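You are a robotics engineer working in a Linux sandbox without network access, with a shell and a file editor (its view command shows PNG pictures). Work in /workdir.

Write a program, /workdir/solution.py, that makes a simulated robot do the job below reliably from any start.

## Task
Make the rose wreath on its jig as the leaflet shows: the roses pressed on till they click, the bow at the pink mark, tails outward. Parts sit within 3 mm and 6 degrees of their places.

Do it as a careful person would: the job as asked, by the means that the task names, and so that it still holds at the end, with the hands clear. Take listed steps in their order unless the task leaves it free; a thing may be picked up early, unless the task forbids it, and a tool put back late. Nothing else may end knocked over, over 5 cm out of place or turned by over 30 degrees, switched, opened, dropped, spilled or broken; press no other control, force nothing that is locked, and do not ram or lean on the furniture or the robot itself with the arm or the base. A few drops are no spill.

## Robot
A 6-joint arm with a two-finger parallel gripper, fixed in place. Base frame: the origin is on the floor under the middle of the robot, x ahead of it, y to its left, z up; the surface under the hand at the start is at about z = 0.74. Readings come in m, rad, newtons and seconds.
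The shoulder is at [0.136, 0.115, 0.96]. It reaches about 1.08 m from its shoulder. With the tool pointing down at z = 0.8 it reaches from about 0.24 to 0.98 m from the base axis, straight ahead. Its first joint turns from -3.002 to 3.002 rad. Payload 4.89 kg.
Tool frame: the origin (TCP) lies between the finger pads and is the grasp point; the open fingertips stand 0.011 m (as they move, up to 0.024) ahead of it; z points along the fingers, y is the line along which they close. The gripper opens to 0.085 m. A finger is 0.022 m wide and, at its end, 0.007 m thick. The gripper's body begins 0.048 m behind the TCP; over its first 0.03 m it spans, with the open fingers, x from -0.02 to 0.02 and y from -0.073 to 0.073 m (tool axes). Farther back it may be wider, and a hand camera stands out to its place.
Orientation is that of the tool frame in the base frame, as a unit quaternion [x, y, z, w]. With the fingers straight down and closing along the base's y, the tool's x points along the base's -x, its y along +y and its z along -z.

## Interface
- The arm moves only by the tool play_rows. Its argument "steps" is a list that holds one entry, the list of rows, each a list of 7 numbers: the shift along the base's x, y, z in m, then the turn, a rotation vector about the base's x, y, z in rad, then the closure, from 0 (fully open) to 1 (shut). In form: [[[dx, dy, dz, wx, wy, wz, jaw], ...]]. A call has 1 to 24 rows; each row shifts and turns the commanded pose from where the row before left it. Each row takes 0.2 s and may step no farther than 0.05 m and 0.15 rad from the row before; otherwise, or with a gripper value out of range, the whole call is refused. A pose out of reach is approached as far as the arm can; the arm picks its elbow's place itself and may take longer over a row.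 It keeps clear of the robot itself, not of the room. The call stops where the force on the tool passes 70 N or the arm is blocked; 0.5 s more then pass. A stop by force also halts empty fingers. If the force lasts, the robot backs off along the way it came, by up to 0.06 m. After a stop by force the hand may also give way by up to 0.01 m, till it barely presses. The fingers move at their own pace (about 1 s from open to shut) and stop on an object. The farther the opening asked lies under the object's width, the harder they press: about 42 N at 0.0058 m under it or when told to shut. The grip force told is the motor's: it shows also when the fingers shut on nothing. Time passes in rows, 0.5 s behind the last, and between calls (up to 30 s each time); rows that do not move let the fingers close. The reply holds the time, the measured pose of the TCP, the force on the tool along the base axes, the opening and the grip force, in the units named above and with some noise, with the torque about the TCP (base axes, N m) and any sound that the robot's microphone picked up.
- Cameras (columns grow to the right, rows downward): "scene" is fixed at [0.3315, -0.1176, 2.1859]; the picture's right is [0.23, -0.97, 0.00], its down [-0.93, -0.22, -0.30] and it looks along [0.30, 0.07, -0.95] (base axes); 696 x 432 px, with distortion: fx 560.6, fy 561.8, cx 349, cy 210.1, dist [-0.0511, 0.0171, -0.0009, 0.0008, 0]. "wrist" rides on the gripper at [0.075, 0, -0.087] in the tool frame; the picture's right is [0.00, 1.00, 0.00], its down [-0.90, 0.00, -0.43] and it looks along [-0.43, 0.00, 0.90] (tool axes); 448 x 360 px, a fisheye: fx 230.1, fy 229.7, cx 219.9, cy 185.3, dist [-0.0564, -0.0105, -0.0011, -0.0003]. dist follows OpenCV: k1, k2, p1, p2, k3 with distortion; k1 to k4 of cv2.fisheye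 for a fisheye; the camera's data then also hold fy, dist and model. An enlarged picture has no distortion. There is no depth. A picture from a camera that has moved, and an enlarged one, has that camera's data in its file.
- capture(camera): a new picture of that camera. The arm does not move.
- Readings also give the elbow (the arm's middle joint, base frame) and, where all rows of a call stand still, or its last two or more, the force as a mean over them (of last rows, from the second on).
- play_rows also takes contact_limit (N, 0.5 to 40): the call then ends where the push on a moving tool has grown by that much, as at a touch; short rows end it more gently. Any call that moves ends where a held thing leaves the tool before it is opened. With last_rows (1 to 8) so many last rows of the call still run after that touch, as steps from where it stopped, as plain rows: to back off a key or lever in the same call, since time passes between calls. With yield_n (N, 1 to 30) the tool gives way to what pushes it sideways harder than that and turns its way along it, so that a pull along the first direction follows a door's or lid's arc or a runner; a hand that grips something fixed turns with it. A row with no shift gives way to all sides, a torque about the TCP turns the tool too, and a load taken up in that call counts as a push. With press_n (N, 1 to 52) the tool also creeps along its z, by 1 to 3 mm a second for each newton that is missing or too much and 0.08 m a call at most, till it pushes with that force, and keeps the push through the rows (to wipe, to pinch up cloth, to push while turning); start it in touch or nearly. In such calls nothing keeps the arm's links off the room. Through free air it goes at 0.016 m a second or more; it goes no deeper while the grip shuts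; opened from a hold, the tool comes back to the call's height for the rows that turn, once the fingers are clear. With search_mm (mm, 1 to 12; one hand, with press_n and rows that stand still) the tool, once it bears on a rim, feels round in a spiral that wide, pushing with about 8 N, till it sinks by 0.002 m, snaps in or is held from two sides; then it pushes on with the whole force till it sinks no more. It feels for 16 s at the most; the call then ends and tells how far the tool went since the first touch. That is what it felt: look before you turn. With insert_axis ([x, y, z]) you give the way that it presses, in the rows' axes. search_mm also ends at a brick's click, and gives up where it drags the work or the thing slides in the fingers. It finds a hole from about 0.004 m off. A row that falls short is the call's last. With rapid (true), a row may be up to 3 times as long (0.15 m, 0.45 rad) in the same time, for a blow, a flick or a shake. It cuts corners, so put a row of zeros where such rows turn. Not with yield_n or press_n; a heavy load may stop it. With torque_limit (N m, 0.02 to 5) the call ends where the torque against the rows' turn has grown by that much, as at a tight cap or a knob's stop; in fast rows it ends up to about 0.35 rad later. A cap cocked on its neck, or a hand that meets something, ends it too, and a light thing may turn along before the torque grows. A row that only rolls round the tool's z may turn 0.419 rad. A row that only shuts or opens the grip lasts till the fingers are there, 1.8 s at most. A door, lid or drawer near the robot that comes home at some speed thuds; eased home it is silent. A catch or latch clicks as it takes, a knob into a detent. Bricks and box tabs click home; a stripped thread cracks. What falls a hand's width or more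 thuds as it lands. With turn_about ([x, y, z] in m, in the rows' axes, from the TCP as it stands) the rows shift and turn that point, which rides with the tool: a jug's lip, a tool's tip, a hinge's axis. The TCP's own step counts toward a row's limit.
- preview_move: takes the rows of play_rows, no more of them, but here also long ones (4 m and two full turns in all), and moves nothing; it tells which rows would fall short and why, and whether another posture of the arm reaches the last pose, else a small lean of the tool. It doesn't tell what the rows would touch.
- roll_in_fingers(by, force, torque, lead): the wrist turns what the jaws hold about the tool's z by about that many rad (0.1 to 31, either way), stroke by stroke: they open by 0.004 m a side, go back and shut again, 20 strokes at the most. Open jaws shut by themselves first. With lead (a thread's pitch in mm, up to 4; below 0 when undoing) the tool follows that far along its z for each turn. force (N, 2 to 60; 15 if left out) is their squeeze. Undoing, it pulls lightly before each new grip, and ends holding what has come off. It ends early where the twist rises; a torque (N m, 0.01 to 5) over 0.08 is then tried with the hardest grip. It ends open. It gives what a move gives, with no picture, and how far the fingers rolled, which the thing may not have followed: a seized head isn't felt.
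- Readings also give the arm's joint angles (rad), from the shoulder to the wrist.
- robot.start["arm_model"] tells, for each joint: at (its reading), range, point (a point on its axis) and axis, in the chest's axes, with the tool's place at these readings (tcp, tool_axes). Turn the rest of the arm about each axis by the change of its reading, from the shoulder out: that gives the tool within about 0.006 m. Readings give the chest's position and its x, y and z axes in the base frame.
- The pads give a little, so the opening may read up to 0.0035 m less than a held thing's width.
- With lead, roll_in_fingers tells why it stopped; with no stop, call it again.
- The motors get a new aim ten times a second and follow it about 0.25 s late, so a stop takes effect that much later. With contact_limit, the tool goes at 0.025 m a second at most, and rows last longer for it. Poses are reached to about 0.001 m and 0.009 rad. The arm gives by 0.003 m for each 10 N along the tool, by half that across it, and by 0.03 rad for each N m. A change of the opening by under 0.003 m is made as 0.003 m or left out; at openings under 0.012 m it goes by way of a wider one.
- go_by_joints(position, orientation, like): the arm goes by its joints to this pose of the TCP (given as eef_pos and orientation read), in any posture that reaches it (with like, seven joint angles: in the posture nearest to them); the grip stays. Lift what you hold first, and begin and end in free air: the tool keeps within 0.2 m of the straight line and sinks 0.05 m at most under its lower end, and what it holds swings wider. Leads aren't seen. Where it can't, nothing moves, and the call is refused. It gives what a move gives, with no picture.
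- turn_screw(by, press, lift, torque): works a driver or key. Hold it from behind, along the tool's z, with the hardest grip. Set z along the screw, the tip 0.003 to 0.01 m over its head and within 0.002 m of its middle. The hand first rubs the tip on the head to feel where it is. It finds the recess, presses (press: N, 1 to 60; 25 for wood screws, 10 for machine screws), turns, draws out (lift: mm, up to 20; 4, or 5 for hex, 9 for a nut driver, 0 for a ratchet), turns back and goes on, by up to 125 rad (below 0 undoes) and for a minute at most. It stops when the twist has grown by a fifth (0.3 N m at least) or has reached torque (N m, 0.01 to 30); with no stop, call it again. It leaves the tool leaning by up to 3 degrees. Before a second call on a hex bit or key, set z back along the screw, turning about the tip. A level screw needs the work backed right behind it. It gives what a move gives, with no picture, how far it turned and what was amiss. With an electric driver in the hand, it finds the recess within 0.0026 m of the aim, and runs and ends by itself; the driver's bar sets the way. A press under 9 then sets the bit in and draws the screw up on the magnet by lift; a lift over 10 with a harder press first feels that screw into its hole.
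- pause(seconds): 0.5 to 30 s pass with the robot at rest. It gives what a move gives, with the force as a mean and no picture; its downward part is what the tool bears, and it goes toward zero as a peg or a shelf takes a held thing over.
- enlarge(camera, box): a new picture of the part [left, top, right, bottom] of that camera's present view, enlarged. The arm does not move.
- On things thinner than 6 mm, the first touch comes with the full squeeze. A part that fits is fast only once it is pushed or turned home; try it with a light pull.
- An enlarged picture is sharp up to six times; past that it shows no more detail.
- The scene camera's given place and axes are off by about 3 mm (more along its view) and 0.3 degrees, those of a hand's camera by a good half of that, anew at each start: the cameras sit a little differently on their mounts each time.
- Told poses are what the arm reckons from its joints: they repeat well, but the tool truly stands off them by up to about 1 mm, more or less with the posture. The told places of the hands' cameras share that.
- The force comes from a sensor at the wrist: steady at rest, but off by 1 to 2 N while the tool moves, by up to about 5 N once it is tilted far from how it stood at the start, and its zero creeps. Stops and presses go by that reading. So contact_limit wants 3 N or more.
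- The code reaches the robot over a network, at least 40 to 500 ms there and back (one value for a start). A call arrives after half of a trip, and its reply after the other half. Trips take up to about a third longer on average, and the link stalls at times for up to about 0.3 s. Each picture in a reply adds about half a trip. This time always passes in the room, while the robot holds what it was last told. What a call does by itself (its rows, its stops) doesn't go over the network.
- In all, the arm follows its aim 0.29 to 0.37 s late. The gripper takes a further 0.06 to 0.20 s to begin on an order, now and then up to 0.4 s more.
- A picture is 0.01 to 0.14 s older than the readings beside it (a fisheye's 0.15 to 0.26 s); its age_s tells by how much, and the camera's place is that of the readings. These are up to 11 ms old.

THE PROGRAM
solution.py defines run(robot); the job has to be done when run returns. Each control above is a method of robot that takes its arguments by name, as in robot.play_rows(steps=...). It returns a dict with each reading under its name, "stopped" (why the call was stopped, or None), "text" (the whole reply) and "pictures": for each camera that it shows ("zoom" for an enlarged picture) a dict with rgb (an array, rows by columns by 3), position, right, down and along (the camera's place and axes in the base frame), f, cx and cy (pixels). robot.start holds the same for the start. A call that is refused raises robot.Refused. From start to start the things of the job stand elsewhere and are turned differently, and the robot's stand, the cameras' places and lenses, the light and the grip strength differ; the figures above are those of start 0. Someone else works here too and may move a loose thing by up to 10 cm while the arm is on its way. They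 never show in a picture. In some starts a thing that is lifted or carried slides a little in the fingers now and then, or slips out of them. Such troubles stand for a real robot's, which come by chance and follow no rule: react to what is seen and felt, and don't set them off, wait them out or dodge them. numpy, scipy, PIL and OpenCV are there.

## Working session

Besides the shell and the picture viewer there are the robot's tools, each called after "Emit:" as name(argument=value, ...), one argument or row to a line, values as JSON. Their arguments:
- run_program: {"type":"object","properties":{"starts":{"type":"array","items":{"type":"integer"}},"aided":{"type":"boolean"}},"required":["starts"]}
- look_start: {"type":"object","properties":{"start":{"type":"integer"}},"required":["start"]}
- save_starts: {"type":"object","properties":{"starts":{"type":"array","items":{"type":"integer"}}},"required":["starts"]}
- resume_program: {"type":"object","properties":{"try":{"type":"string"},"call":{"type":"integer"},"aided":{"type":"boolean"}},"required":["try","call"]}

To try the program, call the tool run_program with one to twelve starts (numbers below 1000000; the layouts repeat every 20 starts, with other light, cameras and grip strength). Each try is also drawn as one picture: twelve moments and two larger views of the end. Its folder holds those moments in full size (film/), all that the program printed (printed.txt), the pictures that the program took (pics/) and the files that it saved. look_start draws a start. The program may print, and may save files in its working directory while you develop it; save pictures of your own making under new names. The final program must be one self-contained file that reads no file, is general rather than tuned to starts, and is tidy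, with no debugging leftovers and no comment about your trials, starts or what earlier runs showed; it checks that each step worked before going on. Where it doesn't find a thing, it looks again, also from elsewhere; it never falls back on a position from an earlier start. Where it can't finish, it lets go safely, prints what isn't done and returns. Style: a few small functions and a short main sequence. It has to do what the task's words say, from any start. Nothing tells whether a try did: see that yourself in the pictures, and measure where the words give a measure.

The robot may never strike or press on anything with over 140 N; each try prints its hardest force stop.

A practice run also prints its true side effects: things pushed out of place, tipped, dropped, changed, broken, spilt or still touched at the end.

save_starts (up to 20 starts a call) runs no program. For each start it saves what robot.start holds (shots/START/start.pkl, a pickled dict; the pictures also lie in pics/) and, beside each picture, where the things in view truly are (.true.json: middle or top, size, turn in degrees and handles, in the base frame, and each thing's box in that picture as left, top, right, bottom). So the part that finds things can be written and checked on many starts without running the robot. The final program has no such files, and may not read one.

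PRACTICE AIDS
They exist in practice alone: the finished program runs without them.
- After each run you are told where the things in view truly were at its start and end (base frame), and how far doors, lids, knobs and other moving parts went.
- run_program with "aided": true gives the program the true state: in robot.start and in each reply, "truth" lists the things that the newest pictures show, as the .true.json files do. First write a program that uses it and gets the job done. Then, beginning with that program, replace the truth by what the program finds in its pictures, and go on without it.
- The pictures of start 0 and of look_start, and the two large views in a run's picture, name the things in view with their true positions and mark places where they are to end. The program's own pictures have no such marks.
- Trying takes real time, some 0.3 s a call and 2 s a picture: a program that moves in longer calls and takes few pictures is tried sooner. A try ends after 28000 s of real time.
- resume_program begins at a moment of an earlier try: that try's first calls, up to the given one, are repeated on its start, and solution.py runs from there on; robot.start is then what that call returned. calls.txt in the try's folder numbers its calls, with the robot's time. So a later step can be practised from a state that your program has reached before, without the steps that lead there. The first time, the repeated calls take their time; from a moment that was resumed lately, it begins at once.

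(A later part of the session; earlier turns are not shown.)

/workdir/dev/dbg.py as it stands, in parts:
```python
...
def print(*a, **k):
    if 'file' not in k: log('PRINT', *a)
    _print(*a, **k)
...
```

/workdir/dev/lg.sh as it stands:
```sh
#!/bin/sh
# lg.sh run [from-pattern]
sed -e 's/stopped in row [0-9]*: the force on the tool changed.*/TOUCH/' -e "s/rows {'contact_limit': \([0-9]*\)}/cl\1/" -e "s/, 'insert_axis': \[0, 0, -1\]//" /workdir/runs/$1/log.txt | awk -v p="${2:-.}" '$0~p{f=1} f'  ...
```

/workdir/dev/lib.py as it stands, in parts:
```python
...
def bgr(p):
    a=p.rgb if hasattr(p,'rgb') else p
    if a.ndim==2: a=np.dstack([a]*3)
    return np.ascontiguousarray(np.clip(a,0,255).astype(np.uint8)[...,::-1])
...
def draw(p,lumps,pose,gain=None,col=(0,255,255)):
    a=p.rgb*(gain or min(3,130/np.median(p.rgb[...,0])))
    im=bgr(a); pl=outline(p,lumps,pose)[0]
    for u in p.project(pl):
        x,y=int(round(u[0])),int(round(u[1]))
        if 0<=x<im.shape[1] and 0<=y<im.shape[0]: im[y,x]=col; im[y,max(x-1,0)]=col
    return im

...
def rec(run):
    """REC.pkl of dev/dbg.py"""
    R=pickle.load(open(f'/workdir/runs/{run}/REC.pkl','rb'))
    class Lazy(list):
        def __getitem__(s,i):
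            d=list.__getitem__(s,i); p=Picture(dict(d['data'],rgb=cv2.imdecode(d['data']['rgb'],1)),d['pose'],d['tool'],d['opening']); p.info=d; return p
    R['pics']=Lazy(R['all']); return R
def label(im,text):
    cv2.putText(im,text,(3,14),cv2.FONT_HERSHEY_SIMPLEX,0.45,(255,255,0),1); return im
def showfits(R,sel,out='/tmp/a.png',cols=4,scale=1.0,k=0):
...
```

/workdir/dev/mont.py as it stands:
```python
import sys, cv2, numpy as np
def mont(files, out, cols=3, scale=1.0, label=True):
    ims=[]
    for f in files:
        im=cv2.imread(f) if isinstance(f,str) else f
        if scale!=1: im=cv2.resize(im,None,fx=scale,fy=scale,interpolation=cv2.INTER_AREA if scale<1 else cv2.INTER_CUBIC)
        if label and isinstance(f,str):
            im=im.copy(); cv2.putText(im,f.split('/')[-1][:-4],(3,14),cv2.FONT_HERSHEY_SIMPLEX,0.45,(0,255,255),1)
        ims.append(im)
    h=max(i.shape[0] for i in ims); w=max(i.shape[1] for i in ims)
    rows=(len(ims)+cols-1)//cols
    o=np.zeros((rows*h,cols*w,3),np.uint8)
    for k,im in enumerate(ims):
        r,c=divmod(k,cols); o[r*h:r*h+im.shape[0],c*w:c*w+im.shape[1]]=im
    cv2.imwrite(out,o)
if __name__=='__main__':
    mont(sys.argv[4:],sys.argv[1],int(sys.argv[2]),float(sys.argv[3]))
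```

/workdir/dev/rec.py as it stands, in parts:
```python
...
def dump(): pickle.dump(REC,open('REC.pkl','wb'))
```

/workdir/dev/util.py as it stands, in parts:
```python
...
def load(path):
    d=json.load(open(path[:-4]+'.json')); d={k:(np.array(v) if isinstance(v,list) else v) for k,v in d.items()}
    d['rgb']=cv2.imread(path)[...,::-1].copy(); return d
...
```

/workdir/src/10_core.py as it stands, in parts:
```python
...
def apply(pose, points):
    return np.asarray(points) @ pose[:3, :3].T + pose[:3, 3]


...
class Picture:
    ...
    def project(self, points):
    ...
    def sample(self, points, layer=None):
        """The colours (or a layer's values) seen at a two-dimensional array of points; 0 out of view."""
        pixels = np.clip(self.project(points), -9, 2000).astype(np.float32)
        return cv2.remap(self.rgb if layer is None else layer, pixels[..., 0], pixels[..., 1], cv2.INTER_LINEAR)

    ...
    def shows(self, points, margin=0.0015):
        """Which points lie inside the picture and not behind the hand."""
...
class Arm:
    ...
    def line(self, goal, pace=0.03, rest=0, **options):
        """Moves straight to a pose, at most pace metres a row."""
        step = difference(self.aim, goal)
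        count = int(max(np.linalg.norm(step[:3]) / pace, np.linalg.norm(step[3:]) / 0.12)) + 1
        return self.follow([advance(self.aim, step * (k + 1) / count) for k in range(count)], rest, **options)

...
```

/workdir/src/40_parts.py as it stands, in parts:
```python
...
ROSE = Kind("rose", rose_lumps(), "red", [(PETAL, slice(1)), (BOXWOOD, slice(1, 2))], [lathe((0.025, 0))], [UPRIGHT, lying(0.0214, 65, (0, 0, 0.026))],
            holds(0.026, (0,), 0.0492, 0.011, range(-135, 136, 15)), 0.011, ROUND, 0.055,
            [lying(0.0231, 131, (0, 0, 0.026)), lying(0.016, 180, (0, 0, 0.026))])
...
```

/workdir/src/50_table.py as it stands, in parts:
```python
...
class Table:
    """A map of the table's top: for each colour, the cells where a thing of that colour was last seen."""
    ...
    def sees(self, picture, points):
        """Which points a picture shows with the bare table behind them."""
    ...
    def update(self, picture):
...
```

Emit:
run_program(
  starts=[101,104,108,109,111,114],
  aided=true,
)

```text
start 101: the program ran to its end; ended at 1474 s after 655 calls; force stops 0; side effects: none; picture: runs/015_start101/film.png
truly, at the start (base frame, m): dowelled boxwood arc middle [0.692, 0.234, 0.763], turned -31.0 degrees; plain boxwood arc middle [0.496, 0.229, 0.751], turned 35.0 degrees; dowelled boxwood arc middle [0.522, -0.103, 0.763], turned 76.0 degrees; plain boxwood arc middle [0.472, -0.297, 0.751], turned 12.0 degrees; leaf collar middle [0.839, 0.173, 0.746], turned -103.0 degrees; leaf collar middle [0.913, 0.334, 0.746], turned -78.0 degrees; leaf collar middle [0.77, -0.315, 0.746], turned -56.0 degrees; leaf collar middle [0.91, -0.319, 0.746], turned -41.0 degrees; berry pick middle [0.776, 0.207, 0.756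], turned -8.0 degrees; berry pick middle [0.994, 0.372, 0.756], turned 175.0 degrees; bow pick middle [0.773, -0.475, 0.773], turned -71.0 degrees; rose head middle [0.559, 0.387, 0.761], turned -142.0 degrees; rose head middle [0.711, 0.432, 0.761], turned -123.0 degrees; rose head middle [0.644, -0.39, 0.761], turned -164.0 degrees; rose head middle [0.63, -0.224, 0.761], turned -154.0 degrees
truly, at the end (base frame, m): dowelled boxwood arc middle [0.759, 0.074, 0.775], turned 90.0 degrees; plain boxwood arc middle [0.833, 0.0, 0.763], turned 0.0 degrees; dowelled boxwood arc middle [0.759, -0.074, 0.775], turned -90.0 degrees; plain boxwood arc middle [0.686, 0.0, 0.763], turned 180.0 degrees; leaf collar middle [0.7, 0.061, 0.78], turned -18.0 degrees; leaf collar middle [0.822, 0.058, 0.78], turned -90.0 degrees; leaf collar middle [0.826, -0.064, 0.78], turned -17.0 degrees; leaf collar middle [0.693, -0.064, 0.78], turned -161.0 degrees; berry pick middle [0.759, 0.089, 0.784], turned -160.0 degrees; berry pick middle [0.759, -0.089, 0.784], turned 179.0 degrees; bow pick middle [0.651, 0.0, 0.779], turned -90.0 degrees; rose head middle [0.822, 0.062, 0.807], turned -140.0 degrees; rose head middle [0.697, 0.063, 0.807], turned -33.0 degrees; rose head middle [0.697, -0.063, 0.807], turned 121.0 degrees; rose head middle [0.822, -0.063, 0.807], turned -157.0 degrees; leaflet middle [1.023, 0.022, 0.873], turned -90.0 degrees
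The wreath is made.

start 104: the program ran to its end; ended at 1293 s after 674 calls; force stops 0; side effects: none; picture: runs/015_start104/film.png
truly, at the start (base frame, m): dowelled boxwood arc middle [0.535, 0.113, 0.763], turned 120.0 degrees; plain boxwood arc middle [0.716, 0.198, 0.751], turned 0.0 degrees; dowelled boxwood arc middle [0.562, -0.248, 0.763], turned 74.0 degrees; plain boxwood arc middle [0.743, -0.337, 0.751], turned 2.0 degrees; leaf collar middle [0.872, 0.104, 0.746], turned -97.0 degrees; leaf collar middle [1.002, 0.276, 0.746], turned -11.0 degrees; leaf collar middle [0.861, -0.304, 0.746], turned -25.0 degrees; leaf collar middle [0.914, -0.437, 0.746], turned 18.0 degrees; berry pick middle [0.972, 0.177, 0.756], turned 101.0 degrees; berry pick middle [0.817, 0.199, 0.756], turned 24.0 degrees; bow pick middle [0.643, -0.402, 0.753], turned 50.0 degrees; rose head middle [0.661, 0.378, 0.761], turned -21.0 degrees; rose head middle [0.553, 0.314, 0.761], turned 67.0 degrees; rose head middle [0.675, -0.498, 0.761], turned 76.0 degrees; rose head middle [0.471, -0.36, 0.761], turned 61.0 degrees
truly, at the end (base frame, m): dowelled boxwood arc middle [0.76, -0.026, 0.775], turned 90.0 degrees; plain boxwood arc middle [0.686, -0.1, 0.763], turned -180.0 degrees; dowelled boxwood arc middle [0.759, -0.174, 0.775], turned -90.0 degrees; plain boxwood arc middle [0.833, -0.1, 0.763], turned 0.0 degrees; leaf collar middle [0.821, -0.042, 0.78], turned -90.0 degrees; leaf collar middle [0.699, -0.034, 0.78], turned 54.0 degrees; leaf collar middle [0.825, -0.163, 0.78], turned -19.0 degrees; leaf collar middle [0.697, -0.166, 0.78], turned -90.0 degrees; berry pick middle [0.759, -0.188, 0.784], turned -180.0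 degrees; berry pick middle [0.76, -0.011, 0.784], turned -19.0 degrees; bow pick middle [0.651, -0.1, 0.779], turned -90.0 degrees; rose head middle [0.822, -0.037, 0.807], turned -72.0 degrees; rose head middle [0.697, -0.037, 0.807], turned 172.0 degrees; rose head middle [0.822, -0.163, 0.807], turned 98.0 degrees; rose head middle [0.697, -0.163, 0.807], turned 0.0 degrees; leaflet middle [1.033, -0.101, 0.873], turned -91.0 degrees
Trying again: the leaf collar has moved.
The wreath is made.

start 108: the program ran to its end; ended at 1411 s after 789 calls; force stops 0; side effects: wr berry block was pushed out of place; picture: runs/015_start108/film.png
truly, at the start (base frame, m): dowelled boxwood arc middle [0.657, 0.284, 0.763], turned -93.0 degrees; plain boxwood arc middle [0.574, -0.027, 0.751], turned -131.0 degrees; dowelled boxwood arc middle [0.515, -0.461, 0.763], turned 92.0 degrees; plain boxwood arc middle [0.493, -0.227, 0.751], turned 40.0 degrees; leaf collar middle [0.773, 0.048, 0.746], turned -154.0 degrees; leaf collar middle [0.526, 0.142, 0.746], turned 47.0 degrees; leaf collar middle [0.747, -0.349, 0.746], turned -41.0 degrees; leaf collar middle [0.9, -0.503, 0.746], turned 16.0 degrees; berry pick middle [0.892, 0.028, 0.756], turned 153.0 degrees; berry pick middle [0.849, 0.33, 0.756], turned -89.0 degrees; bow pick middle [0.723, -0.53, 0.773], turned -119.0 degrees; rose head middle [0.844, 0.157, 0.761], turned 129.0 degrees; rose head middle [1.04, 0.235, 0.761], turned 20.0 degrees; rose head middle [0.607, -0.609, 0.761], turned 8.0 degrees; rose head middle [0.711, -0.628, 0.761], turned 82.0 degrees; berry block middle [0.85, 0.282, 0.754], turned -90.0 degrees
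truly, at the end (base frame, m): dowelled boxwood arc middle [0.76, -0.076, 0.775], turned 90.0 degrees; plain boxwood arc middle [0.833, -0.15, 0.763], turned 0.0 degrees; dowelled boxwood arc middle [0.76, -0.224, 0.775], turned -90.0 degrees; plain boxwood arc middle [0.686, -0.15, 0.763], turned 180.0 degrees; leaf collar middle [0.822, -0.092, 0.78], turned -90.0 degrees; leaf collar middle [0.694, -0.088, 0.78], turned -162.0 degrees; leaf collar middle [0.825, -0.213, 0.78], turned -19.0 degrees; leaf collar middle [0.697, -0.217, 0.78], turned -90.0 degrees; berry pick middle [0.76, -0.061, 0.784], turned 1.0 degrees; berry pick middle [0.83, 0.381, 0.756], turned -64.0 degrees; bow pick middle [0.723, -0.53, 0.773], turned -119.0 degrees; rose head middle [0.822, -0.087, 0.807], turned 159.0 degrees; rose head middle [0.698, -0.087, 0.807], turned 144.0 degrees; rose head middle [0.822, -0.212, 0.807], turned 44.0 degrees; rose head middle [0.697, -0.213, 0.807], turned 26.0 degrees; berry block middle [0.836, 0.337, 0.754], turned -64.0 degrees
Trying again: the fingers can't get round the berry pick.
Trying again: the fingers can't get round the berry pick.
Trying again: the fingers can't get round the berry pick.
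Trying again: the fingers can't get round the berry pick.
Trying again: the fingers can't get round the berry pick.
Trying again: the fingers can't get round the berry pick.
Trying again: the fingers can't get round the berry pick.
Trying again: the fingers can't get round the berry pick.
Trying again: the fingers can't get round the berry pick.
Trying again: the fingers can't get round the berry pick.
Trying again: the fingers can't get round the berry pick.
Trying again: the fingers can't get round the berry pick.
Stopped: the berry pick can't be put in its place. Not fitted: berry pick, bow.

start 109: the program ran to its end; ended at 1675 s after 701 calls; force stops 0; side effects: none; picture: runs/015_start109/film.png
truly, at the start (base frame, m): dowelled boxwood arc middle [0.554, 0.441, 0.763], turned -96.0 degrees; plain boxwood arc middle [0.503, 0.22, 0.751], turned -61.0 degrees; dowelled boxwood arc middle [0.649, -0.058, 0.763], turned -6.0 degrees; plain boxwood arc middle [0.746, -0.062, 0.751], turned 0.0 degrees; leaf collar middle [0.841, 0.408, 0.746], turned -100.0 degrees; leaf collar middle [0.766, 0.532, 0.746], turned -6.0 degrees; leaf collar middle [0.981, -0.077, 0.746], turned 151.0 degrees; leaf collar middle [0.856, -0.136, 0.746], turned 63.0 degrees; berry pick middle [0.954, 0.481, 0.756], turned 22.0 degrees; berry pick middle [0.556, 0.641, 0.756], turned -2.0 degrees; bow pick middle [0.606, -0.225, 0.753], turned 14.0 degrees; rose head middle [0.719, 0.654, 0.761], turned -62.0 degrees; rose head middle [0.747, 0.397, 0.761], turned 78.0 degrees; rose head middle [0.989, -0.239, 0.761], turned 178.0 degrees; rose head middle [0.515, -0.007, 0.761], turned 173.0 degrees
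truly, at the end (base frame, m): dowelled boxwood arc middle [0.76, 0.274, 0.775], turned 91.0 degrees; plain boxwood arc middle [0.686, 0.2, 0.763], turned 179.0 degrees; dowelled boxwood arc middle [0.759, 0.127, 0.775], turned -90.0 degrees; plain boxwood arc middle [0.833, 0.2, 0.763], turned -1.0 degrees; leaf collar middle [0.823, 0.259, 0.78], turned -91.0 degrees; leaf collar middle [0.695, 0.265, 0.78], turned 126.0 degrees; leaf collar middle [0.7, 0.136, 0.78], turned -19.0 degrees; leaf collar middle [0.823, 0.142, 0.78], turned 55.0 degrees; berry pick middle [0.954, 0.481, 0.756], turned 22.0 degrees; berry pick middle [0.556, 0.641, 0.756], turned -2.0 degrees; bow pick middle [0.606, -0.225, 0.753], turned 14.0 degrees; rose head middle [0.697, 0.262, 0.807], turned 15.0 degrees; rose head middle [0.822, 0.263, 0.807], turned 82.0 degrees; rose head middle [0.989, -0.239, 0.761], turned 178.0 degrees; rose head middle [0.697, 0.138, 0.807], turned 78.0 degrees; leaflet middle [1.027, 0.217, 0.873], turned -91.0 degrees
Trying again: the leaf collar has moved.
Trying again: there is no clear way to a pose.
Stopped: no rose is in sight. Not fitted: rose, berry pick, berry pick, bow.

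start 111: the program ran to its end; ended at 1656 s after 702 calls; force stops 0; side effects: none; picture: runs/015_start111/film.png
truly, at the start (base frame, m): dowelled boxwood arc middle [0.514, 0.06, 0.763], turned 154.0 degrees; plain boxwood arc middle [0.685, 0.181, 0.751], turned -5.0 degrees; dowelled boxwood arc middle [0.703, -0.34, 0.763], turned 0.0 degrees; plain boxwood arc middle [0.796, -0.312, 0.751], turned 0.0 degrees; leaf collar middle [0.889, 0.236, 0.746], turned -108.0 degrees; leaf collar middle [0.542, 0.357, 0.746], turned -43.0 degrees; leaf collar middle [0.899, -0.207, 0.746], turned -31.0 degrees; leaf collar middle [0.98, -0.376, 0.746], turned -45.0 degrees; berry pick middle [0.993, 0.301, 0.756], turned 11.0 degrees; berry pick middle [0.897, 0.113, 0.756], turned -79.0 degrees; bow pick middle [0.943, -0.518, 0.773], turned -105.0 degrees; rose head middle [0.786, 0.254, 0.761], turned 40.0 degrees; rose head middle [1.008, 0.385, 0.761], turned 70.0 degrees; rose head middle [0.62, -0.49, 0.761], turned -105.0 degrees; rose head middle [0.609, -0.255, 0.761], turned -39.0 degrees
truly, at the end (base frame, m): dowelled boxwood arc middle [0.809, 0.023, 0.775], turned 90.0 degrees; plain boxwood arc middle [0.736, -0.05, 0.763], turned 180.0 degrees; dowelled boxwood arc middle [0.81, -0.124, 0.775], turned -90.0 degrees; plain boxwood arc middle [0.883, -0.05, 0.763], turned 0.0 degrees; leaf collar middle [0.872, 0.008, 0.78], turned -89.0 degrees; leaf collar middle [0.749, 0.015, 0.78], turned 54.0 degrees; leaf collar middle [0.876, -0.113, 0.78], turned -18.0 degrees; leaf collar middle [0.743, -0.114, 0.78], turned -162.0 degrees; berry pick middle [0.809, -0.139, 0.784], turned 151.0 degrees; berry pick middle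 [0.809, 0.038, 0.784], turned -30.0 degrees; bow pick middle [0.702, -0.05, 0.779], turned -90.0 degrees; rose head middle [0.747, 0.012, 0.807], turned 145.0 degrees; rose head middle [0.872, 0.012, 0.807], turned 57.0 degrees; rose head middle [0.747, -0.113, 0.807], turned -173.0 degrees; rose head middle [0.872, -0.113, 0.807], turned -28.0 degrees; leaflet middle [1.078, 0.026, 0.873], turned -88.0 degrees
Trying again: the rose has moved.
Trying again: the bow has moved.
The wreath is made.

start 114: the program ran to its end; ended at 1586 s after 733 calls; force stops 0; side effects: none; picture: runs/015_start114/film.png
truly, at the start (base frame, m): dowelled boxwood arc middle [0.58, -0.107, 0.763], turned 14.0 degrees; plain boxwood arc middle [0.596, -0.382, 0.751], turned -95.0 degrees; dowelled boxwood arc middle [0.177, -0.628, 0.763], turned -139.0 degrees; plain boxwood arc middle [0.25, -0.526, 0.751], turned 35.0 degrees; leaf collar middle [0.625, -0.58, 0.746], turned -140.0 degrees; leaf collar middle [0.72, -0.475, 0.748], turned 143.0 degrees; leaf collar middle [0.383, -0.786, 0.746], turned -117.0 degrees; leaf collar middle [0.319, -0.931, 0.746], turned 75.0 degrees; berry pick middle [0.801, -0.515, 0.756], turned -72.0 degrees; berry pick middle [0.742, -0.481, 0.761], turned 120.0 degrees; bow pick middle [0.217, -0.83, 0.773], turned -138.0 degrees; rose head middle [0.339, -0.452, 0.761], turned 24.0 degrees; rose head middle [0.703, -0.281, 0.761], turned -142.0 degrees; rose head middle [0.07, -0.718, 0.761], turned 138.0 degrees; rose head middle [0.047, -0.83, 0.761], turned 123.0 degrees; berry block middle [0.836, -0.366, 0.754], turned -135.0 degrees
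truly, at the end (base frame, m): dowelled boxwood arc middle [0.519, -0.555, 0.775], turned 45.0 degrees; plain boxwood arc middle [0.414, -0.555, 0.763], turned 135.0 degrees; dowelled boxwood arc middle [0.414, -0.66, 0.775], turned -135.0 degrees; plain boxwood arc middle [0.518, -0.659, 0.763], turned -45.0 degrees; leaf collar middle [0.551, -0.61, 0.78], turned -135.0 degrees; leaf collar middle [0.468, -0.523, 0.78], turned -63.0 degrees; leaf collar middle [0.464, -0.699, 0.78], turned -134.0 degrees; leaf collar middle [0.382, -0.607, 0.78], turned 8.0 degrees; berry pick middle [0.404, -0.671, 0.784], turned 124.0 degrees; berry pick middle [0.529, -0.545, 0.784], turned -61.0 degrees; bow pick middle [0.39, -0.531, 0.779], turned -135.0 degrees; rose head middle [0.466, -0.519, 0.807], turned 177.0 degrees; rose head middle [0.555, -0.607, 0.807], turned -118.0 degrees; rose head middle [0.378, -0.608, 0.807], turned 72.0 degrees; rose head middle [0.466, -0.696, 0.807], turned -177.0 degrees; leaflet middle [0.668, -0.776, 0.873], turned -137.0 degrees
Trying again: the rose has moved.
Trying again: the rose has moved.
The wreath is made.
```

```bash
cd /workdir; W=170 dev/lg.sh 015_start108 | tail -52 | head -24; echo; W=170 dev/lg.sh 015_start109 | tail -42
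```

```text
 613 t1105 plan cost 3.43
 613 t1105 pick berry pick STAGE w32 l-105 lean 23 q [ 9. 70. 32. 86. 73.  3.]
 618 t1113    cl6 z 797.9 F [-0.4  0.3  0.6] o 50.3 TOUCH
 618 t1115 PRINT Trying again: the fingers can't get round the berry pick.
 629 t1132 match berry pick (99.4 480.3 755.6) yaw 172 tilt 88 fit 0.76
 629 t1132 plan cost 3.54
 629 t1132 pick berry pick STAGE w32 l75 lean 20 q [  10.   54.   72.  142.   77. -168.]
 633 t1139    cl6 z 797.7 F [-0.6 -0.6  0.6] o 50.3 TOUCH
 633 t1141 PRINT Trying again: the fingers can't get round the berry pick.
 645 t1164 match berry pick (99.6 480.1 755.7) yaw 174 tilt 88 fit 0.75
 645 t1164 plan cost 3.65
 645 t1164 pick berry pick STAGE w15 l-90 lean 30 q [  5.  62.  55. 116.  60.   3.]
 654 t1175    cl6 z 799.2 F [-1.   0.9  1.6] o 32.3 TOUCH
 654 t1176 PRINT Trying again: the fingers can't get round the berry pick.
 665 t1195 match berry pick (99.5 480.0 755.5) yaw 175 tilt 88 fit 0.75
 665 t1195 plan cost 3.70
 665 t1195 pick berry pick STAGE w32 l-45 lean 45 q [ 13.  56.  89. 190.  87.  19.]
 674 t1206    cl6 z 797.6 F [-1.5 -0.2  1.6] o 50.3 TOUCH
 674 t1208 PRINT Trying again: the fingers can't get round the berry pick.
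 685 t1227 match berry pick (99.6 480.3 755.7) yaw 174 tilt 88 fit 0.74
 685 t1227 plan cost 3.85
 685 t1227 pick berry pick direct w32 l60 lean 40 q [   7.   55.   85.  174.   67. -159.]
 690 t1234    cl6 z 803.5 F [-1.5  0.3  2. ] o 50.0 TOUCH
 690 t1236 PRINT Trying again: the fingers can't get round the berry pick.

 535 t1241 SEATED rose fit 0.68 [ 0.7  0.5 -0.3 -0.3 -0.  -0. ]
 543 t1259 match rose (-242.9 -206.9 739.3) yaw 6 tilt 1 fit 0.92
 543 t1259 plan cost 0.12
 543 t1259 pick rose direct w49 l0 lean 1 q [-18.  20. 132. 152.  90.   6.]
 548 t1269    cl6 z 776.0 F [0.  0.4 0.2] o 67.2 
 552 t1280   load o 49.2 fit 0.90 -> 0.92 [ 0.2 -0.  -0.2  0.2  0.4  0. ]
 552 t1280      true in hand [ 0.6 -0.2 15. ] yaw 174.0 tilt 0 tool yaw 66
 554 t1285   load o 49.2 fit 0.91 -> 0.91 [ 0.3  0.1 -0.1  0.3 -0.1  0. ]
 554 t1285      true in hand [ 0.1 -0.1 14.9] yaw 78.0 tilt 0 tool yaw -30
 557 t1290    cl6 z 823.8 F [0.1 0.3 2.1] o 49.2 TOUCH
 557 t1295   lowered True [ 0.5 -0.1  1.1  0.2  0.1  0.1]
 558 t1295    rows {'press_n': 25} z 822.4 F [-3.1  1.4 24.5] o 49.2 heard: snap
 568 t1321 SEATED rose fit 0.77 [ 0.3 -0.7 -1.4 -0.3  0.  -0.1]
 576 t1341 match rose (-196.5 421.1 748.2) yaw 137 tilt 63 fit 0.34
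 576 t1341 tumbled  rose False fit 0.00 ('true', array([-62.3,  62.2, 807. ]), 'tilt', 0)
 585 t1366 match rose (190.8 276.7 753.3) yaw -38 tilt 64 fit 0.33
 585 t1366 tumbled  rose False fit 0.00 ('true', array([ 62.7,  63.4, 807. ]), 'tilt', 0)
 593 t1390 tumbled JIG rose False fit 0.00 ('true', array([-62.1, -61.8, 807. ]), 'tilt', 0)
 593 t1390 tumbled JIG rose False fit 0.00 ('true', array([-62.1, -61.8, 807. ]), 'tilt', 0)
 603 t1412 survey
 615 t1447 match rose (207.8 237.1 751.1) yaw 81 tilt 64 fit 0.33
 615 t1447 tumbled  rose False fit 0.00 ('true', array([ 62.7,  63.4, 807. ]), 'tilt', 0)
 623 t1466 match rose (-208.9 416.7 751.9) yaw 65 tilt 63 fit 0.33
 623 t1466 tumbled  rose False fit 0.00 ('true', array([-62.3,  62.2, 807. ]), 'tilt', 0)
 629 t1482 tumbled JIG rose False fit 0.00 ('true', array([-62.1, -61.8, 807. ]), 'tilt', 0)
 629 t1482 tumbled JIG rose False fit 0.00 ('true', array([-62.1, -61.8, 807. ]), 'tilt', 0)
 639 t1506 survey
 650 t1536 match rose (-197.7 419.5 749.5) yaw 131 tilt 63 fit 0.34
 650 t1536 tumbled  rose False fit 0.00 ('true', array([-62.3,  62.2, 807. ]), 'tilt', 0)
 659 t1561 match rose (208.2 237.1 750.9) yaw 81 tilt 64 fit 0.34
 659 t1561 tumbled  rose False fit 0.00 ('true', array([ 62.7,  63.4, 807. ]), 'tilt', 0)
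 665 t1576 tumbled JIG rose False fit 0.00 ('true', array([-62.1, -61.8, 807. ]), 'tilt', 0)
 665 t1576 tumbled JIG rose False fit 0.00 ('true', array([-62.1, -61.8, 807. ]), 'tilt', 0)
 675 t1603 survey
 687 t1638 match rose (186.9 238.9 777.7) yaw -137 tilt 132 fit 0.32
 687 t1638 tumbled  rose False fit 0.00 ('true', array([ 62.7,  63.4, 807. ]), 'tilt', 0)
 695 t1658 match rose (-197.1 420.6 748.3) yaw 134 tilt 63 fit 0.34
 695 t1658 tumbled  rose False fit 0.00 ('true', array([-62.3,  62.2, 807. ]), 'tilt', 0)
 701 t1674 tumbled JIG rose False fit 0.00 ('true', array([-62.1, -61.8, 807. ]), 'tilt', 0)
 701 t1674 tumbled JIG rose False fit 0.00 ('true', array([-62.1, -61.8, 807. ]), 'tilt', 0)
 701 t1674 PRINT Stopped: no rose is in sight. Not fitted: rose, berry pick, berry pick, bow.
 701 t1674 cpu 80
```

```bash
cd /workdir && cat > /tmp/v.py <<'E'
exec(open('/workdir/dev/lib.py').read())
def crop(p,pt,half=0.1,size=400,gain=None):
    pt=np.array([[pt]]); u=p.project(pt)[0,0].astype(int); im=bgr(p.rgb*(gain or 1)); r=int(half/np.linalg.norm(pt-p.eye)*p.focal[0])
    return cv2.resize(cv2.copyMakeBorder(im,r,r,r,r,0)[u[1]:u[1]+2*r,u[0]:u[0]+2*r],(size,size))
R=rec('015_start108'); ims=[]
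F=[f for f in R['fits'] if f['what']=='match' and f['kind']=='berry pick']
for f in (F[1],F[-1]): ims+=[label(bgr(cv2.resize(R['pics'][i].rgb*1.5,(400,400))),str(f['n'])) for i in (f['pics'][0]-1,f['pics'][0])]
R=rec('015_start109'); pt=apply(R['to_jig'],[0.989,-0.239,0.761]); print(pt); n=0
T=Table(R['leaflets'])
for i,d in enumerate(R['all']):
    if d['radius']>0.15:
        p=R['pics'][i]
        if p.shows(np.array([[pt]])).all() and n<4 and d['radius']<0.3:
            ims.append(label(crop(p,pt),'%d seen %d'%(d['n'],T.sees(p,np.array([[pt]]))[0,0]))); n+=1
            T.update(p); print(d['n'],p.sample(np.array([[pt]]),cv2.GaussianBlur(p.tones,(0,0),3))[0,0]-T.tone, p.sample(np.array([[pt]])))
cv2.imwrite('/tmp/a.png',np.vstack([np.hstack(ims[:4]),np.hstack(ims[4:8])]))
E
python /tmp/v.py; W=170 dev/lg.sh 015_start108 | grep -B3 -A3 "berry" | sed -n 18,46p
```

```text
[ 0.2304 -0.4384  0.761 ]
25 [-1.8948  0.7546 -0.4683] [[[58.4277 16.2959 17.5215]]]
348 [-2.6026 -0.0325 -0.3783] [[[1.6875 0.2969 0.0234]]]
587 [-1.4784  0.2026 -0.4009] [[[15.0625  3.125   2.3906]]]
595 [-2.2787  0.2895 -0.4218] [[[13.      2.7344  2.8125]]]
 584 t1053    cl6 z 797.7 F [-1.3 -0.9  2. ] o 50.3 TOUCH
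 584 t1055 PRINT Trying again: the fingers can't get round the berry pick.
 596 t1078 match berry pick (99.5 480.3 755.5) yaw 174 tilt 88 fit 0.75
 596 t1078 plan cost 3.39
 596 t1078 pick berry pick STAGE w32 l-75 lean 20 q [ 10.  54.  72. 142.  77.  12.]
 602 t1087    cl6 z 797.5 F [-0.7 -0.2  1.1] o 50.3 TOUCH
 602 t1088 PRINT Trying again: the fingers can't get round the berry pick.
 613 t1105 match berry pick (99.4 480.3 755.5) yaw 176 tilt 88 fit 0.75
 613 t1105 plan cost 3.43
 613 t1105 pick berry pick STAGE w32 l-105 lean 23 q [ 9. 70. 32. 86. 73.  3.]
 618 t1113    cl6 z 797.9 F [-0.4  0.3  0.6] o 50.3 TOUCH
 618 t1115 PRINT Trying again: the fingers can't get round the berry pick.
 629 t1132 match berry pick (99.4 480.3 755.6) yaw 172 tilt 88 fit 0.76
 629 t1132 plan cost 3.54
 629 t1132 pick berry pick STAGE w32 l75 lean 20 q [  10.   54.   72.  142.   77. -168.]
 633 t1139    cl6 z 797.7 F [-0.6 -0.6  0.6] o 50.3 TOUCH
 633 t1141 PRINT Trying again: the fingers can't get round the berry pick.
 645 t1164 match berry pick (99.6 480.1 755.7) yaw 174 tilt 88 fit 0.75
 645 t1164 plan cost 3.65
 645 t1164 pick berry pick STAGE w15 l-90 lean 30 q [  5.  62.  55. 116.  60.   3.]
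 654 t1175    cl6 z 799.2 F [-1.   0.9  1.6] o 32.3 TOUCH
 654 t1176 PRINT Trying again: the fingers can't get round the berry pick.
 665 t1195 match berry pick (99.5 480.0 755.5) yaw 175 tilt 88 fit 0.75
 665 t1195 plan cost 3.70
 665 t1195 pick berry pick STAGE w32 l-45 lean 45 q [ 13.  56.  89. 190.  87.  19.]
 674 t1206    cl6 z 797.6 F [-1.5 -0.2  1.6] o 50.3 TOUCH
 674 t1208 PRINT Trying again: the fingers can't get round the berry pick.
 685 t1227 match berry pick (99.6 480.3 755.7) yaw 174 tilt 88 fit 0.74
 685 t1227 plan cost 3.85
```

View /tmp/a.png

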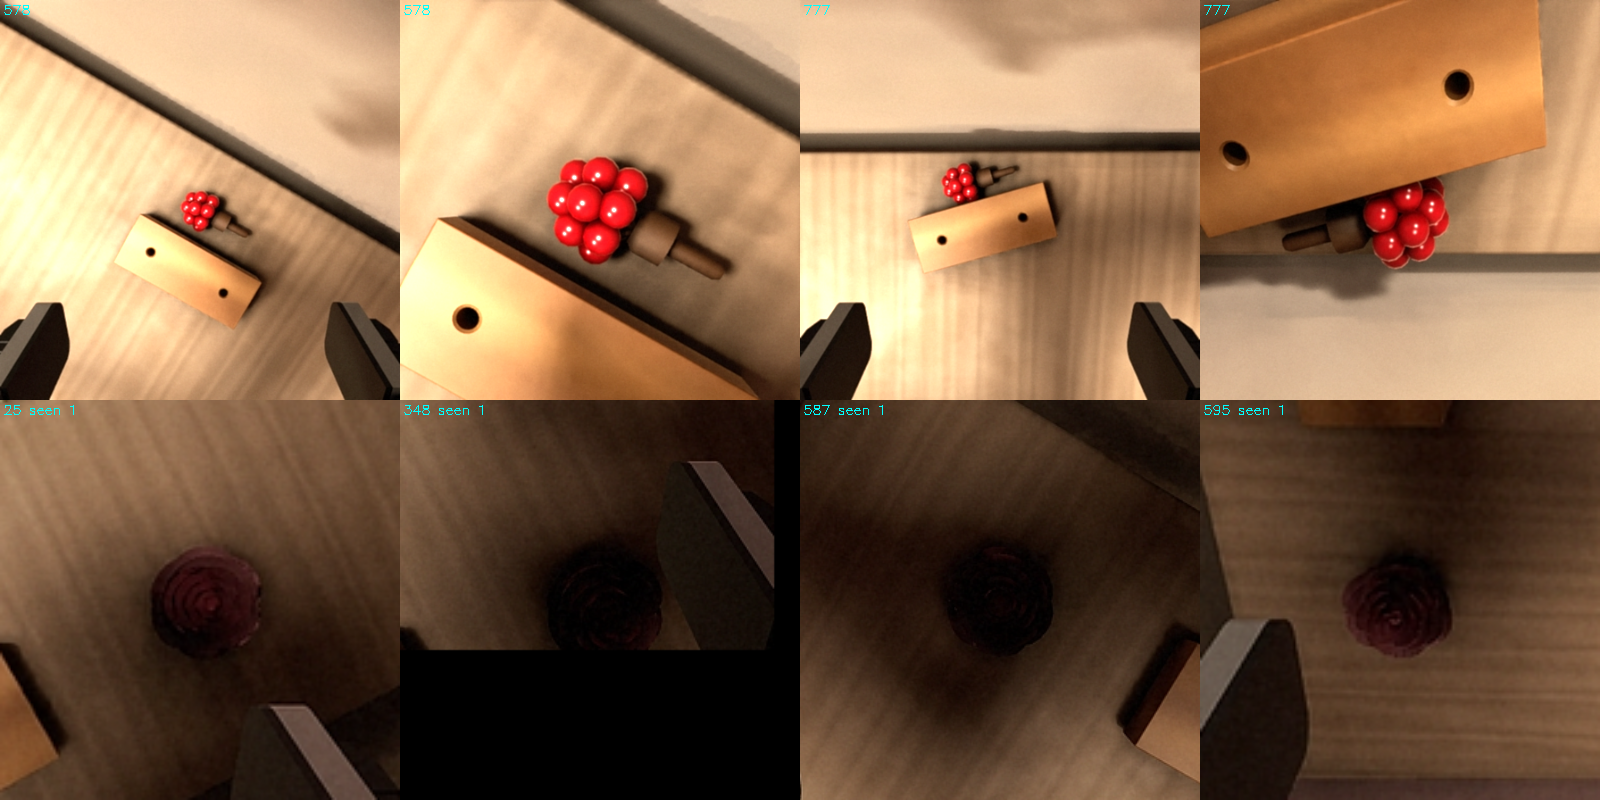

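```bash
cd /workdir && cat >> dev/lib.py <<'E'
def crop(p,pt,half=0.1,size=400,gain=None):
    pt=np.array([[pt]]); u=p.project(pt)[0,0].astype(int); im=bgr(p.rgb*(gain or 1)); r=int(half/np.linalg.norm(pt-p.eye)*p.focal[0])
    return cv2.resize(cv2.copyMakeBorder(im,r,r,r,r,0)[u[1]:u[1]+2*r,u[0]:u[0]+2*r],(size,size))
E
cat > dev/t20.py <<'E'
# colour stats of things in wide pictures
exec(open('/workdir/dev/lib.py').read())
import matplotlib
E
cat > dev/t20.py <<'E'
exec(open('/workdir/dev/lib.py').read())
rows={'rose':[],'berr':[],'table':[],'plai':[],'leaf':[]}
for run in sys.argv[1:]:
    R=rec(run); T=Table(R['leaflets'])
    for i,d in enumerate(R['all']):
        if d['radius']<0.16 or d['n']<22 or not d['truth'] or np.linalg.norm(d['point'][:2])<0.01: continue
        p=R['pics'][i]; pts=T.cells[::2,::2]+0.024*Z; seen=T.sees(p,pts)
        if seen.sum()<200: continue
        tones=p.sample(pts,cv2.GaussianBlur(p.tones,(0,0),0.8)); tones=tones-np.median(tones[seen],0)
        far=seen.copy()
        for t in d['truth']:
            c=apply(R['to_jig'],t['centre']); r=np.linalg.norm(pts[...,:2]-c[:2],axis=-1); far&=r>(0.13 if 'arc' in t['name'] else 0.075)
            k=t['name'][:4]
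            if 'block' in t['name'] or k not in rows: continue
            m=seen&(r<{'rose':0.02,'berr':0.012,'plai':0.015,'leaf':0.02}[k])
            if m.sum()>12 and np.hypot(*c[:2])>0.16: rows[k].append(tones[m])
        rows['table'].append(tones[far][::7])
im=np.zeros((600,1200,3),np.uint8)
for k,col in (('table',(120,120,120)),('plai',(0,160,0)),('leaf',(150,255,150)),('berr',(0,0,255)),('rose',(255,0,255))):
    a=np.vstack(rows[k])
    for j,y in enumerate((a[:,1]-a[:,2],a[:,1])):
        u=np.clip((a[:,0]+4)*100,0,599).astype(int)+600*j; v=np.clip(400-y*200,0,599).astype(int); im[v,u]=col
for j in (0,1):
    for x in range(-3,2): cv2.line(im,(600*j+(x+4)*100,0),(600*j+(x+4)*100,599),(60,60,0))
im[400]=(90,90,0); im[320,:600]=(0,200,200); im[456,600:]=(0,200,200)
cv2.imwrite('/tmp/a.png',im)
pickle.dump(rows,open('/tmp/rows.pkl','wb'))
E
python dev/t20.py 015_start101 015_start104 015_start108 015_start109 015_start111 015_start114 011_start5 011_start6
```

```text
(no output)
```

View /tmp/a.png

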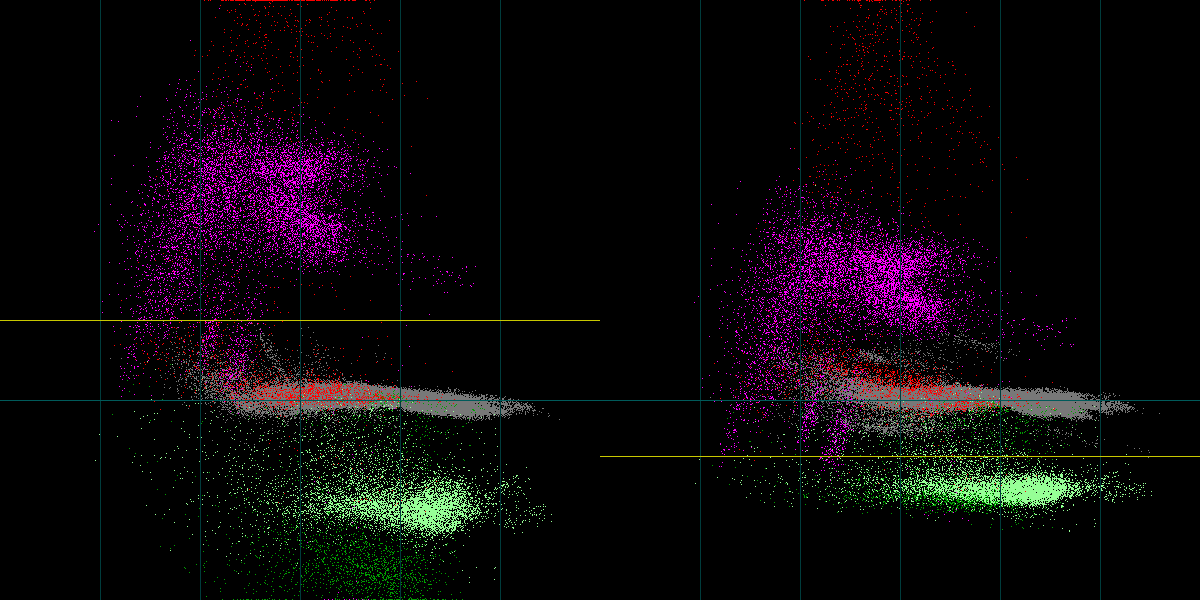

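```bash
cd /workdir && sed -i 's/tones=tones-np.median(tones\[seen\],0)/tones=tones-np.median(tones[seen],0)*[0,1,1]/' dev/t20.py && python dev/t20.py 015_start101 015_start104 015_start108 015_start109 015_start111 015_start114 011_start5 011_start6 014_start7 010_start2 010_start3 010_start10 2>&1 | tail -3; python - <<'E'
import pickle,numpy as np
rows=pickle.load(open('/tmp/rows.pkl','rb'))
for name,f in (('old',lambda l,r,y:r-y>0.4),('A',lambda l,r,y:(r-y>0.4)|((l<-0.85)&(r-y>0))),('B',lambda l,r,y:(r-y>0.4)|((l<-1.0)&(r-y>0))),('C',lambda l,r,y:r-y>np.interp(l,(-1.2,-0.5),(0,0.4))),('D',lambda l,r,y:r-y>np.interp(l,(-1.1,-0.3),(0,0.4)))):
    print(name,{k:(round(float(f(*np.vstack(v).T).mean()),4)) for k,v in rows.items()}, 'worst roses',np.sort([f(*a.T).mean() for a in rows['rose']])[:9].round(2),'worst table',np.sort([f(*a.T).sum() for a in rows['table']])[-5:], 'worst arcs',np.sort([f(*a.T).mean() for a in rows['plai']])[-4:].round(2))
E
```

```text
old {'rose': 0.9281, 'berr': 0.3763, 'table': 0.0, 'plai': 0.0, 'leaf': 0.0002} worst roses [0.13 0.2  0.22 0.24 0.24 0.32 0.37 0.4  0.44] worst table [0 0 0 0 1] worst arcs [0. 0. 0. 0.]
A {'rose': 0.977, 'berr': 0.3999, 'table': 0.0003, 'plai': 0.0012, 'leaf': 0.001} worst roses [0.38 0.4  0.44 0.48 0.62 0.68 0.79 0.79 0.82] worst table [4 4 4 6 8] worst arcs [0.02 0.02 0.02 0.02]
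B {'rose': 0.9769, 'berr': 0.3859, 'table': 0.0001, 'plai': 0.0009, 'leaf': 0.0005} worst roses [0.38 0.4  0.44 0.48 0.62 0.68 0.79 0.79 0.82] worst table [2 2 2 2 4] worst arcs [0.   0.02 0.02 0.02]
C {'rose': 0.9772, 'berr': 0.41, 'table': 0.0006, 'plai': 0.0006, 'leaf': 0.0005} worst roses [0.38 0.4  0.45 0.48 0.62 0.68 0.79 0.79 0.82] worst table [ 7  8 10 14 16] worst arcs [0.   0.   0.02 0.02]
D {'rose': 0.9772, 'berr': 0.424, 'table': 0.0011, 'plai': 0.0009, 'leaf': 0.0007} worst roses [0.38 0.4  0.45 0.48 0.62 0.68 0.79 0.79 0.82] worst table [14 16 17 28 28] worst arcs [0.   0.02 0.02 0.02]
```

```bash
cd /workdir && for r in 104 109 111 114; do echo == $r; W=150 dev/lg.sh 015_start$r | grep -B4 -A3 "Trying" ; done
```

```text
== 104
 174 t 329 SEATED plain arc fit 0.60 [-0.   0.1  0.1 -0.1  0.1  0.3]
 183 t 348 match leaf collar (240.1 377.0 739.8) yaw 61 tilt 0 fit 0.97
 183 t 348 plan cost 1.33
 183 t 348 pick leaf collar STAGE w21 l24 lean 24 q [  9.  74.  35. 133.  91.   2.]
 186 t 352 PRINT Trying again: the leaf collar has moved.
 197 t 372 match leaf collar (320.6 401.9 739.7) yaw 60 tilt 0 fit 0.94
 197 t 372 plan cost 1.68
 197 t 372 pick leaf collar STAGE w21 l48 lean 48 q [  6.  87.  22. 156.  77. -12.]
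== 109
 272 t 630 SEATED leaf collar fit 0.61 [-0.3 -0.4 -0.   0.3 -0.  -0.9]
 280 t 649 match leaf collar (2.4 332.7 740.0) yaw -6 tilt 0 fit 0.98
 280 t 649 plan cost 0.24
 280 t 649 pick leaf collar direct w21 l0 lean 0 q [ 29.  68.  37. 106.  90. -19.]
 283 t 655 PRINT Trying again: the leaf collar has moved.
 294 t 679 match leaf collar (31.1 422.0 740.0) yaw -6 tilt 0 fit 0.97
 294 t 679 plan cost 1.35
 294 t 679 pick leaf collar STAGE w21 l24 lean 24 q [ 35.  72.  39. 133.  99.  21.]
--
 354 t 821 pick leaf collar STAGE w21 l12 lean 12 q [-14.  70.  38. 119.  86. -20.]
 362 t 833    cl6 z 770.3 F [-0.4  0.3  3.6] o 38.8 
 366 t 843   load o 20.8 fit 0.98 -> 1.00 [-1.  -0.1  0.3 -0.   0.3 -0.4]
 366 t 843      true in hand [ 8.5  2.3 23.8] yaw 151.0 tilt 0 tool yaw 96
 366 t 843 PRINT Trying again: there is no clear way to a pose.
 371 t 860    cl4 z 770.9 F [-0.5  0.1  0.8] o 20.8 TOUCH
 383 t 888 match leaf collar (-260.5 -30.1 740.1) yaw 71 tilt 0 fit 0.99
 383 t 888 plan cost 0.25
== 111
 431 t1005 SEATED rose fit 0.65 [ 0.9  0.2 -0.5 -0.3  0.1  0. ]
 439 t1026 match rose (-189.3 -440.4 739.6) yaw 7 tilt 2 fit 0.76
 439 t1026 plan cost 0.13
 439 t1026 pick rose direct w49 l0 lean 2 q [-51.  47.  79. 127.  91.   2.]
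 442 t1032 PRINT Trying again: the rose has moved.
 453 t1059 match rose (-126.2 -474.1 739.8) yaw 6 tilt 2 fit 0.76
 453 t1059 plan cost 0.12
 453 t1059 pick rose direct w49 l0 lean 2 q [-49.  55.  63. 120.  91.   5.]
--
 602 t1409 match bow (165.6 -490.8 754.4) yaw 166 tilt 16 fit 0.58
 602 t1409 tumbled  bow (124.8 -501.2 801.5) yaw 103 tilt 161 fit 0.28 ('true', array([ 134.2, -467.8,  773. ]), 'tilt', 2)
 602 t1409 plan cost 2.32
 602 t1409 pick bow STAGE w72 l30 lean 45 q [-41.  86.  21. 150.  77. -23.]
 605 t1425 PRINT Trying again: the bow has moved.
 624 t1472 tumbled JIG bow False fit 0.00 ('true', array([ 134.2, -467.8,  773. ]), 'tilt', 2)
 624 t1472 tumbled JIG bow (-82.9 -107.0 812.8) yaw 27 tilt 45 fit 0.33 ('true', array([ 134.2, -467.8,  773. ]), 'tilt', 2)
 634 t1503 survey
== 114
 528 t1118 match rose (-138.5 -454.1 739.0) yaw 0 tilt 2 fit 0.58
 528 t1118 tumbled  rose (-141.6 -486.2 759.1) yaw 133 tilt 80 fit 0.39 ('true', array([-139.4, -454.5,  761. ]), 'tilt', 0)
 528 t1118 plan cost 0.03
 528 t1118 pick rose direct w49 l0 lean 2 q [-100.   57.   59.  119.   90.  -11.]
 531 t1126 PRINT Trying again: the rose has moved.
 542 t1148 match rose (-138.6 -453.5 739.4) yaw 7 tilt 2 fit 0.59
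 542 t1148 tumbled  rose (-134.7 -485.5 758.4) yaw 57 tilt 78 fit 0.37 ('true', array([-139.4, -454.5,  761. ]), 'tilt', 0)
 542 t1148 plan cost 0.04
 542 t1148 pick rose direct w49 l0 lean 2 q [-100.   58.   59.  118.   90.   13.]
 545 t1157 PRINT Trying again: the rose has moved.
 556 t1179 match rose (-138.7 -453.9 739.3) yaw 0 tilt 2 fit 0.61
 556 t1179 tumbled  rose (-144.0 -485.8 761.1) yaw -1 tilt 83 fit 0.40 ('true', array([-139.4, -454.5,  761. ]), 'tilt', 0)
 556 t1179 plan cost 0.07
```

```bash
cd /workdir && W=150 dev/lg.sh 015_start111 | tail -34; cat > /tmp/v.py <<'E'
exec(open('/workdir/dev/lib.py').read())
R=rec('015_start111'); ims=showfits(R,lambda f:f['what']=='match' and f['n']==602,None)+showfits(R,lambda f:f['what']=='match' and f['n']==602,None,k=1)+showfits(R,lambda f:f['what']=='match' and f['n']==602,None,k=2)
f=[f for f in R['fits'] if f['n']==602][0]; ims.append(bgr(R['pics'][f['pics'][0]-1].rgb*2))
R=rec('015_start114')
for k in range(3): ims+=showfits(R,lambda f:f['what']=='match' and f['n']==528,None,k=k)
f=[f for f in R['fits'] if f['n']==528][0]; ims.append(draw(R['pics'][f['pics'][2]+1],ROSE.lumps,f['P']))
ims=[cv2.resize(i,(400,400)) for i in ims]
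cv2.imwrite('/tmp/a.png',np.vstack([np.hstack(ims[:4]),np.hstack(ims[4:8])]))
E
python /tmp/v.py
```

```text
 573 t1342      true in hand [ 4.1  0.  27.7] yaw 11.0 tilt 90 tool yaw 11
 576 t1352   load o 32.6 fit 0.73 -> 0.76 [ 1.   0.3  0.2 -0.1  0.1  0.4]
 576 t1352      true in hand [ 3.9 -0.2 27.1] yaw 149.0 tilt 1 tool yaw 180
 584 t1365    cl6 z 801.6 F [-2.1  3.6 -0.5] o 32.6 TOUCH
 584 t1370   lowered True [ 0.2  0.3 -0.4 -0.1 -0.3  0. ]
 594 t1395 SEATED berry pick fit 0.63 [ 0.6 -0.8 -0.9  0.3  0.1  0. ]
 602 t1409 match bow (165.6 -490.8 754.4) yaw 166 tilt 16 fit 0.58
 602 t1409 tumbled  bow (124.8 -501.2 801.5) yaw 103 tilt 161 fit 0.28 ('true', array([ 134.2, -467.8,  773. ]), 'tilt', 2)
 602 t1409 plan cost 2.32
 602 t1409 pick bow STAGE w72 l30 lean 45 q [-41.  86.  21. 150.  77. -23.]
 605 t1425 PRINT Trying again: the bow has moved.
 624 t1472 tumbled JIG bow False fit 0.00 ('true', array([ 134.2, -467.8,  773. ]), 'tilt', 2)
 624 t1472 tumbled JIG bow (-82.9 -107.0 812.8) yaw 27 tilt 45 fit 0.33 ('true', array([ 134.2, -467.8,  773. ]), 'tilt', 2)
 634 t1503 survey
 644 t1522 match bow (152.7 -473.6 767.7) yaw 165 tilt 2 fit 0.83
 644 t1522 plan cost 2.81
 644 t1522 pick bow STAGE w72 l30 lean 36 q [-36.  86.  13. 134.  96. -18.]
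 653 t1536    cl6 z 793.8 F [ 0.4 -1.3  0.1] o 85.1 
 657 t1546   load o 70.1 fit 0.37 -> 0.42 [ 0.   0.6  0.3 -0.  -0.2  0.7]
 657 t1546      true in hand [23.7  1.7  9.5] yaw -105.0 tilt 1 tool yaw 65
 660 t1554    cl4 z 783.1 F [-0.9 -1.9  0.2] o 70.1 TOUCH
 672 t1584 match bow (-158.2 -351.6 757.2) yaw -160 tilt 28 fit 0.92
 672 t1584 plan cost 0.89
 672 t1584 pick bow direct w22 l0 lean 28 q [-56.  40.  98. 145.  63.  15.]
 681 t1600    cl6 z 795.8 F [-0.8  0.5 -1.2] o 40.3 
 685 t1610   load o 22.1 fit 0.95 -> 0.98 [-0.4 -0.6 -0.5  0.   0.1  0.1]
 685 t1610      true in hand [  1.1 -19.1  38.2] yaw -70.0 tilt 28 tool yaw 20
 687 t1615   load o 22.1 fit 0.68 -> 0.69 [ 0.2  0.2 -0.3  0.2 -0.5  0.1]
 687 t1615      true in hand [  1.  -19.6  37.8] yaw -90.0 tilt 1 tool yaw -0
 692 t1625    cl6 z 817.7 F [0.  1.3 0.8] o 22.1 TOUCH
 692 t1631   lowered True [ 0.8 -0.1  0.4 -0.1  0.2 -0.4]
 702 t1655 SEATED bow fit 0.69 [ 0.5  0.2 -0.2 -0.  -1.4 -0.4]
 702 t1655 PRINT The wreath is made.
 702 t1655 cpu 71
```

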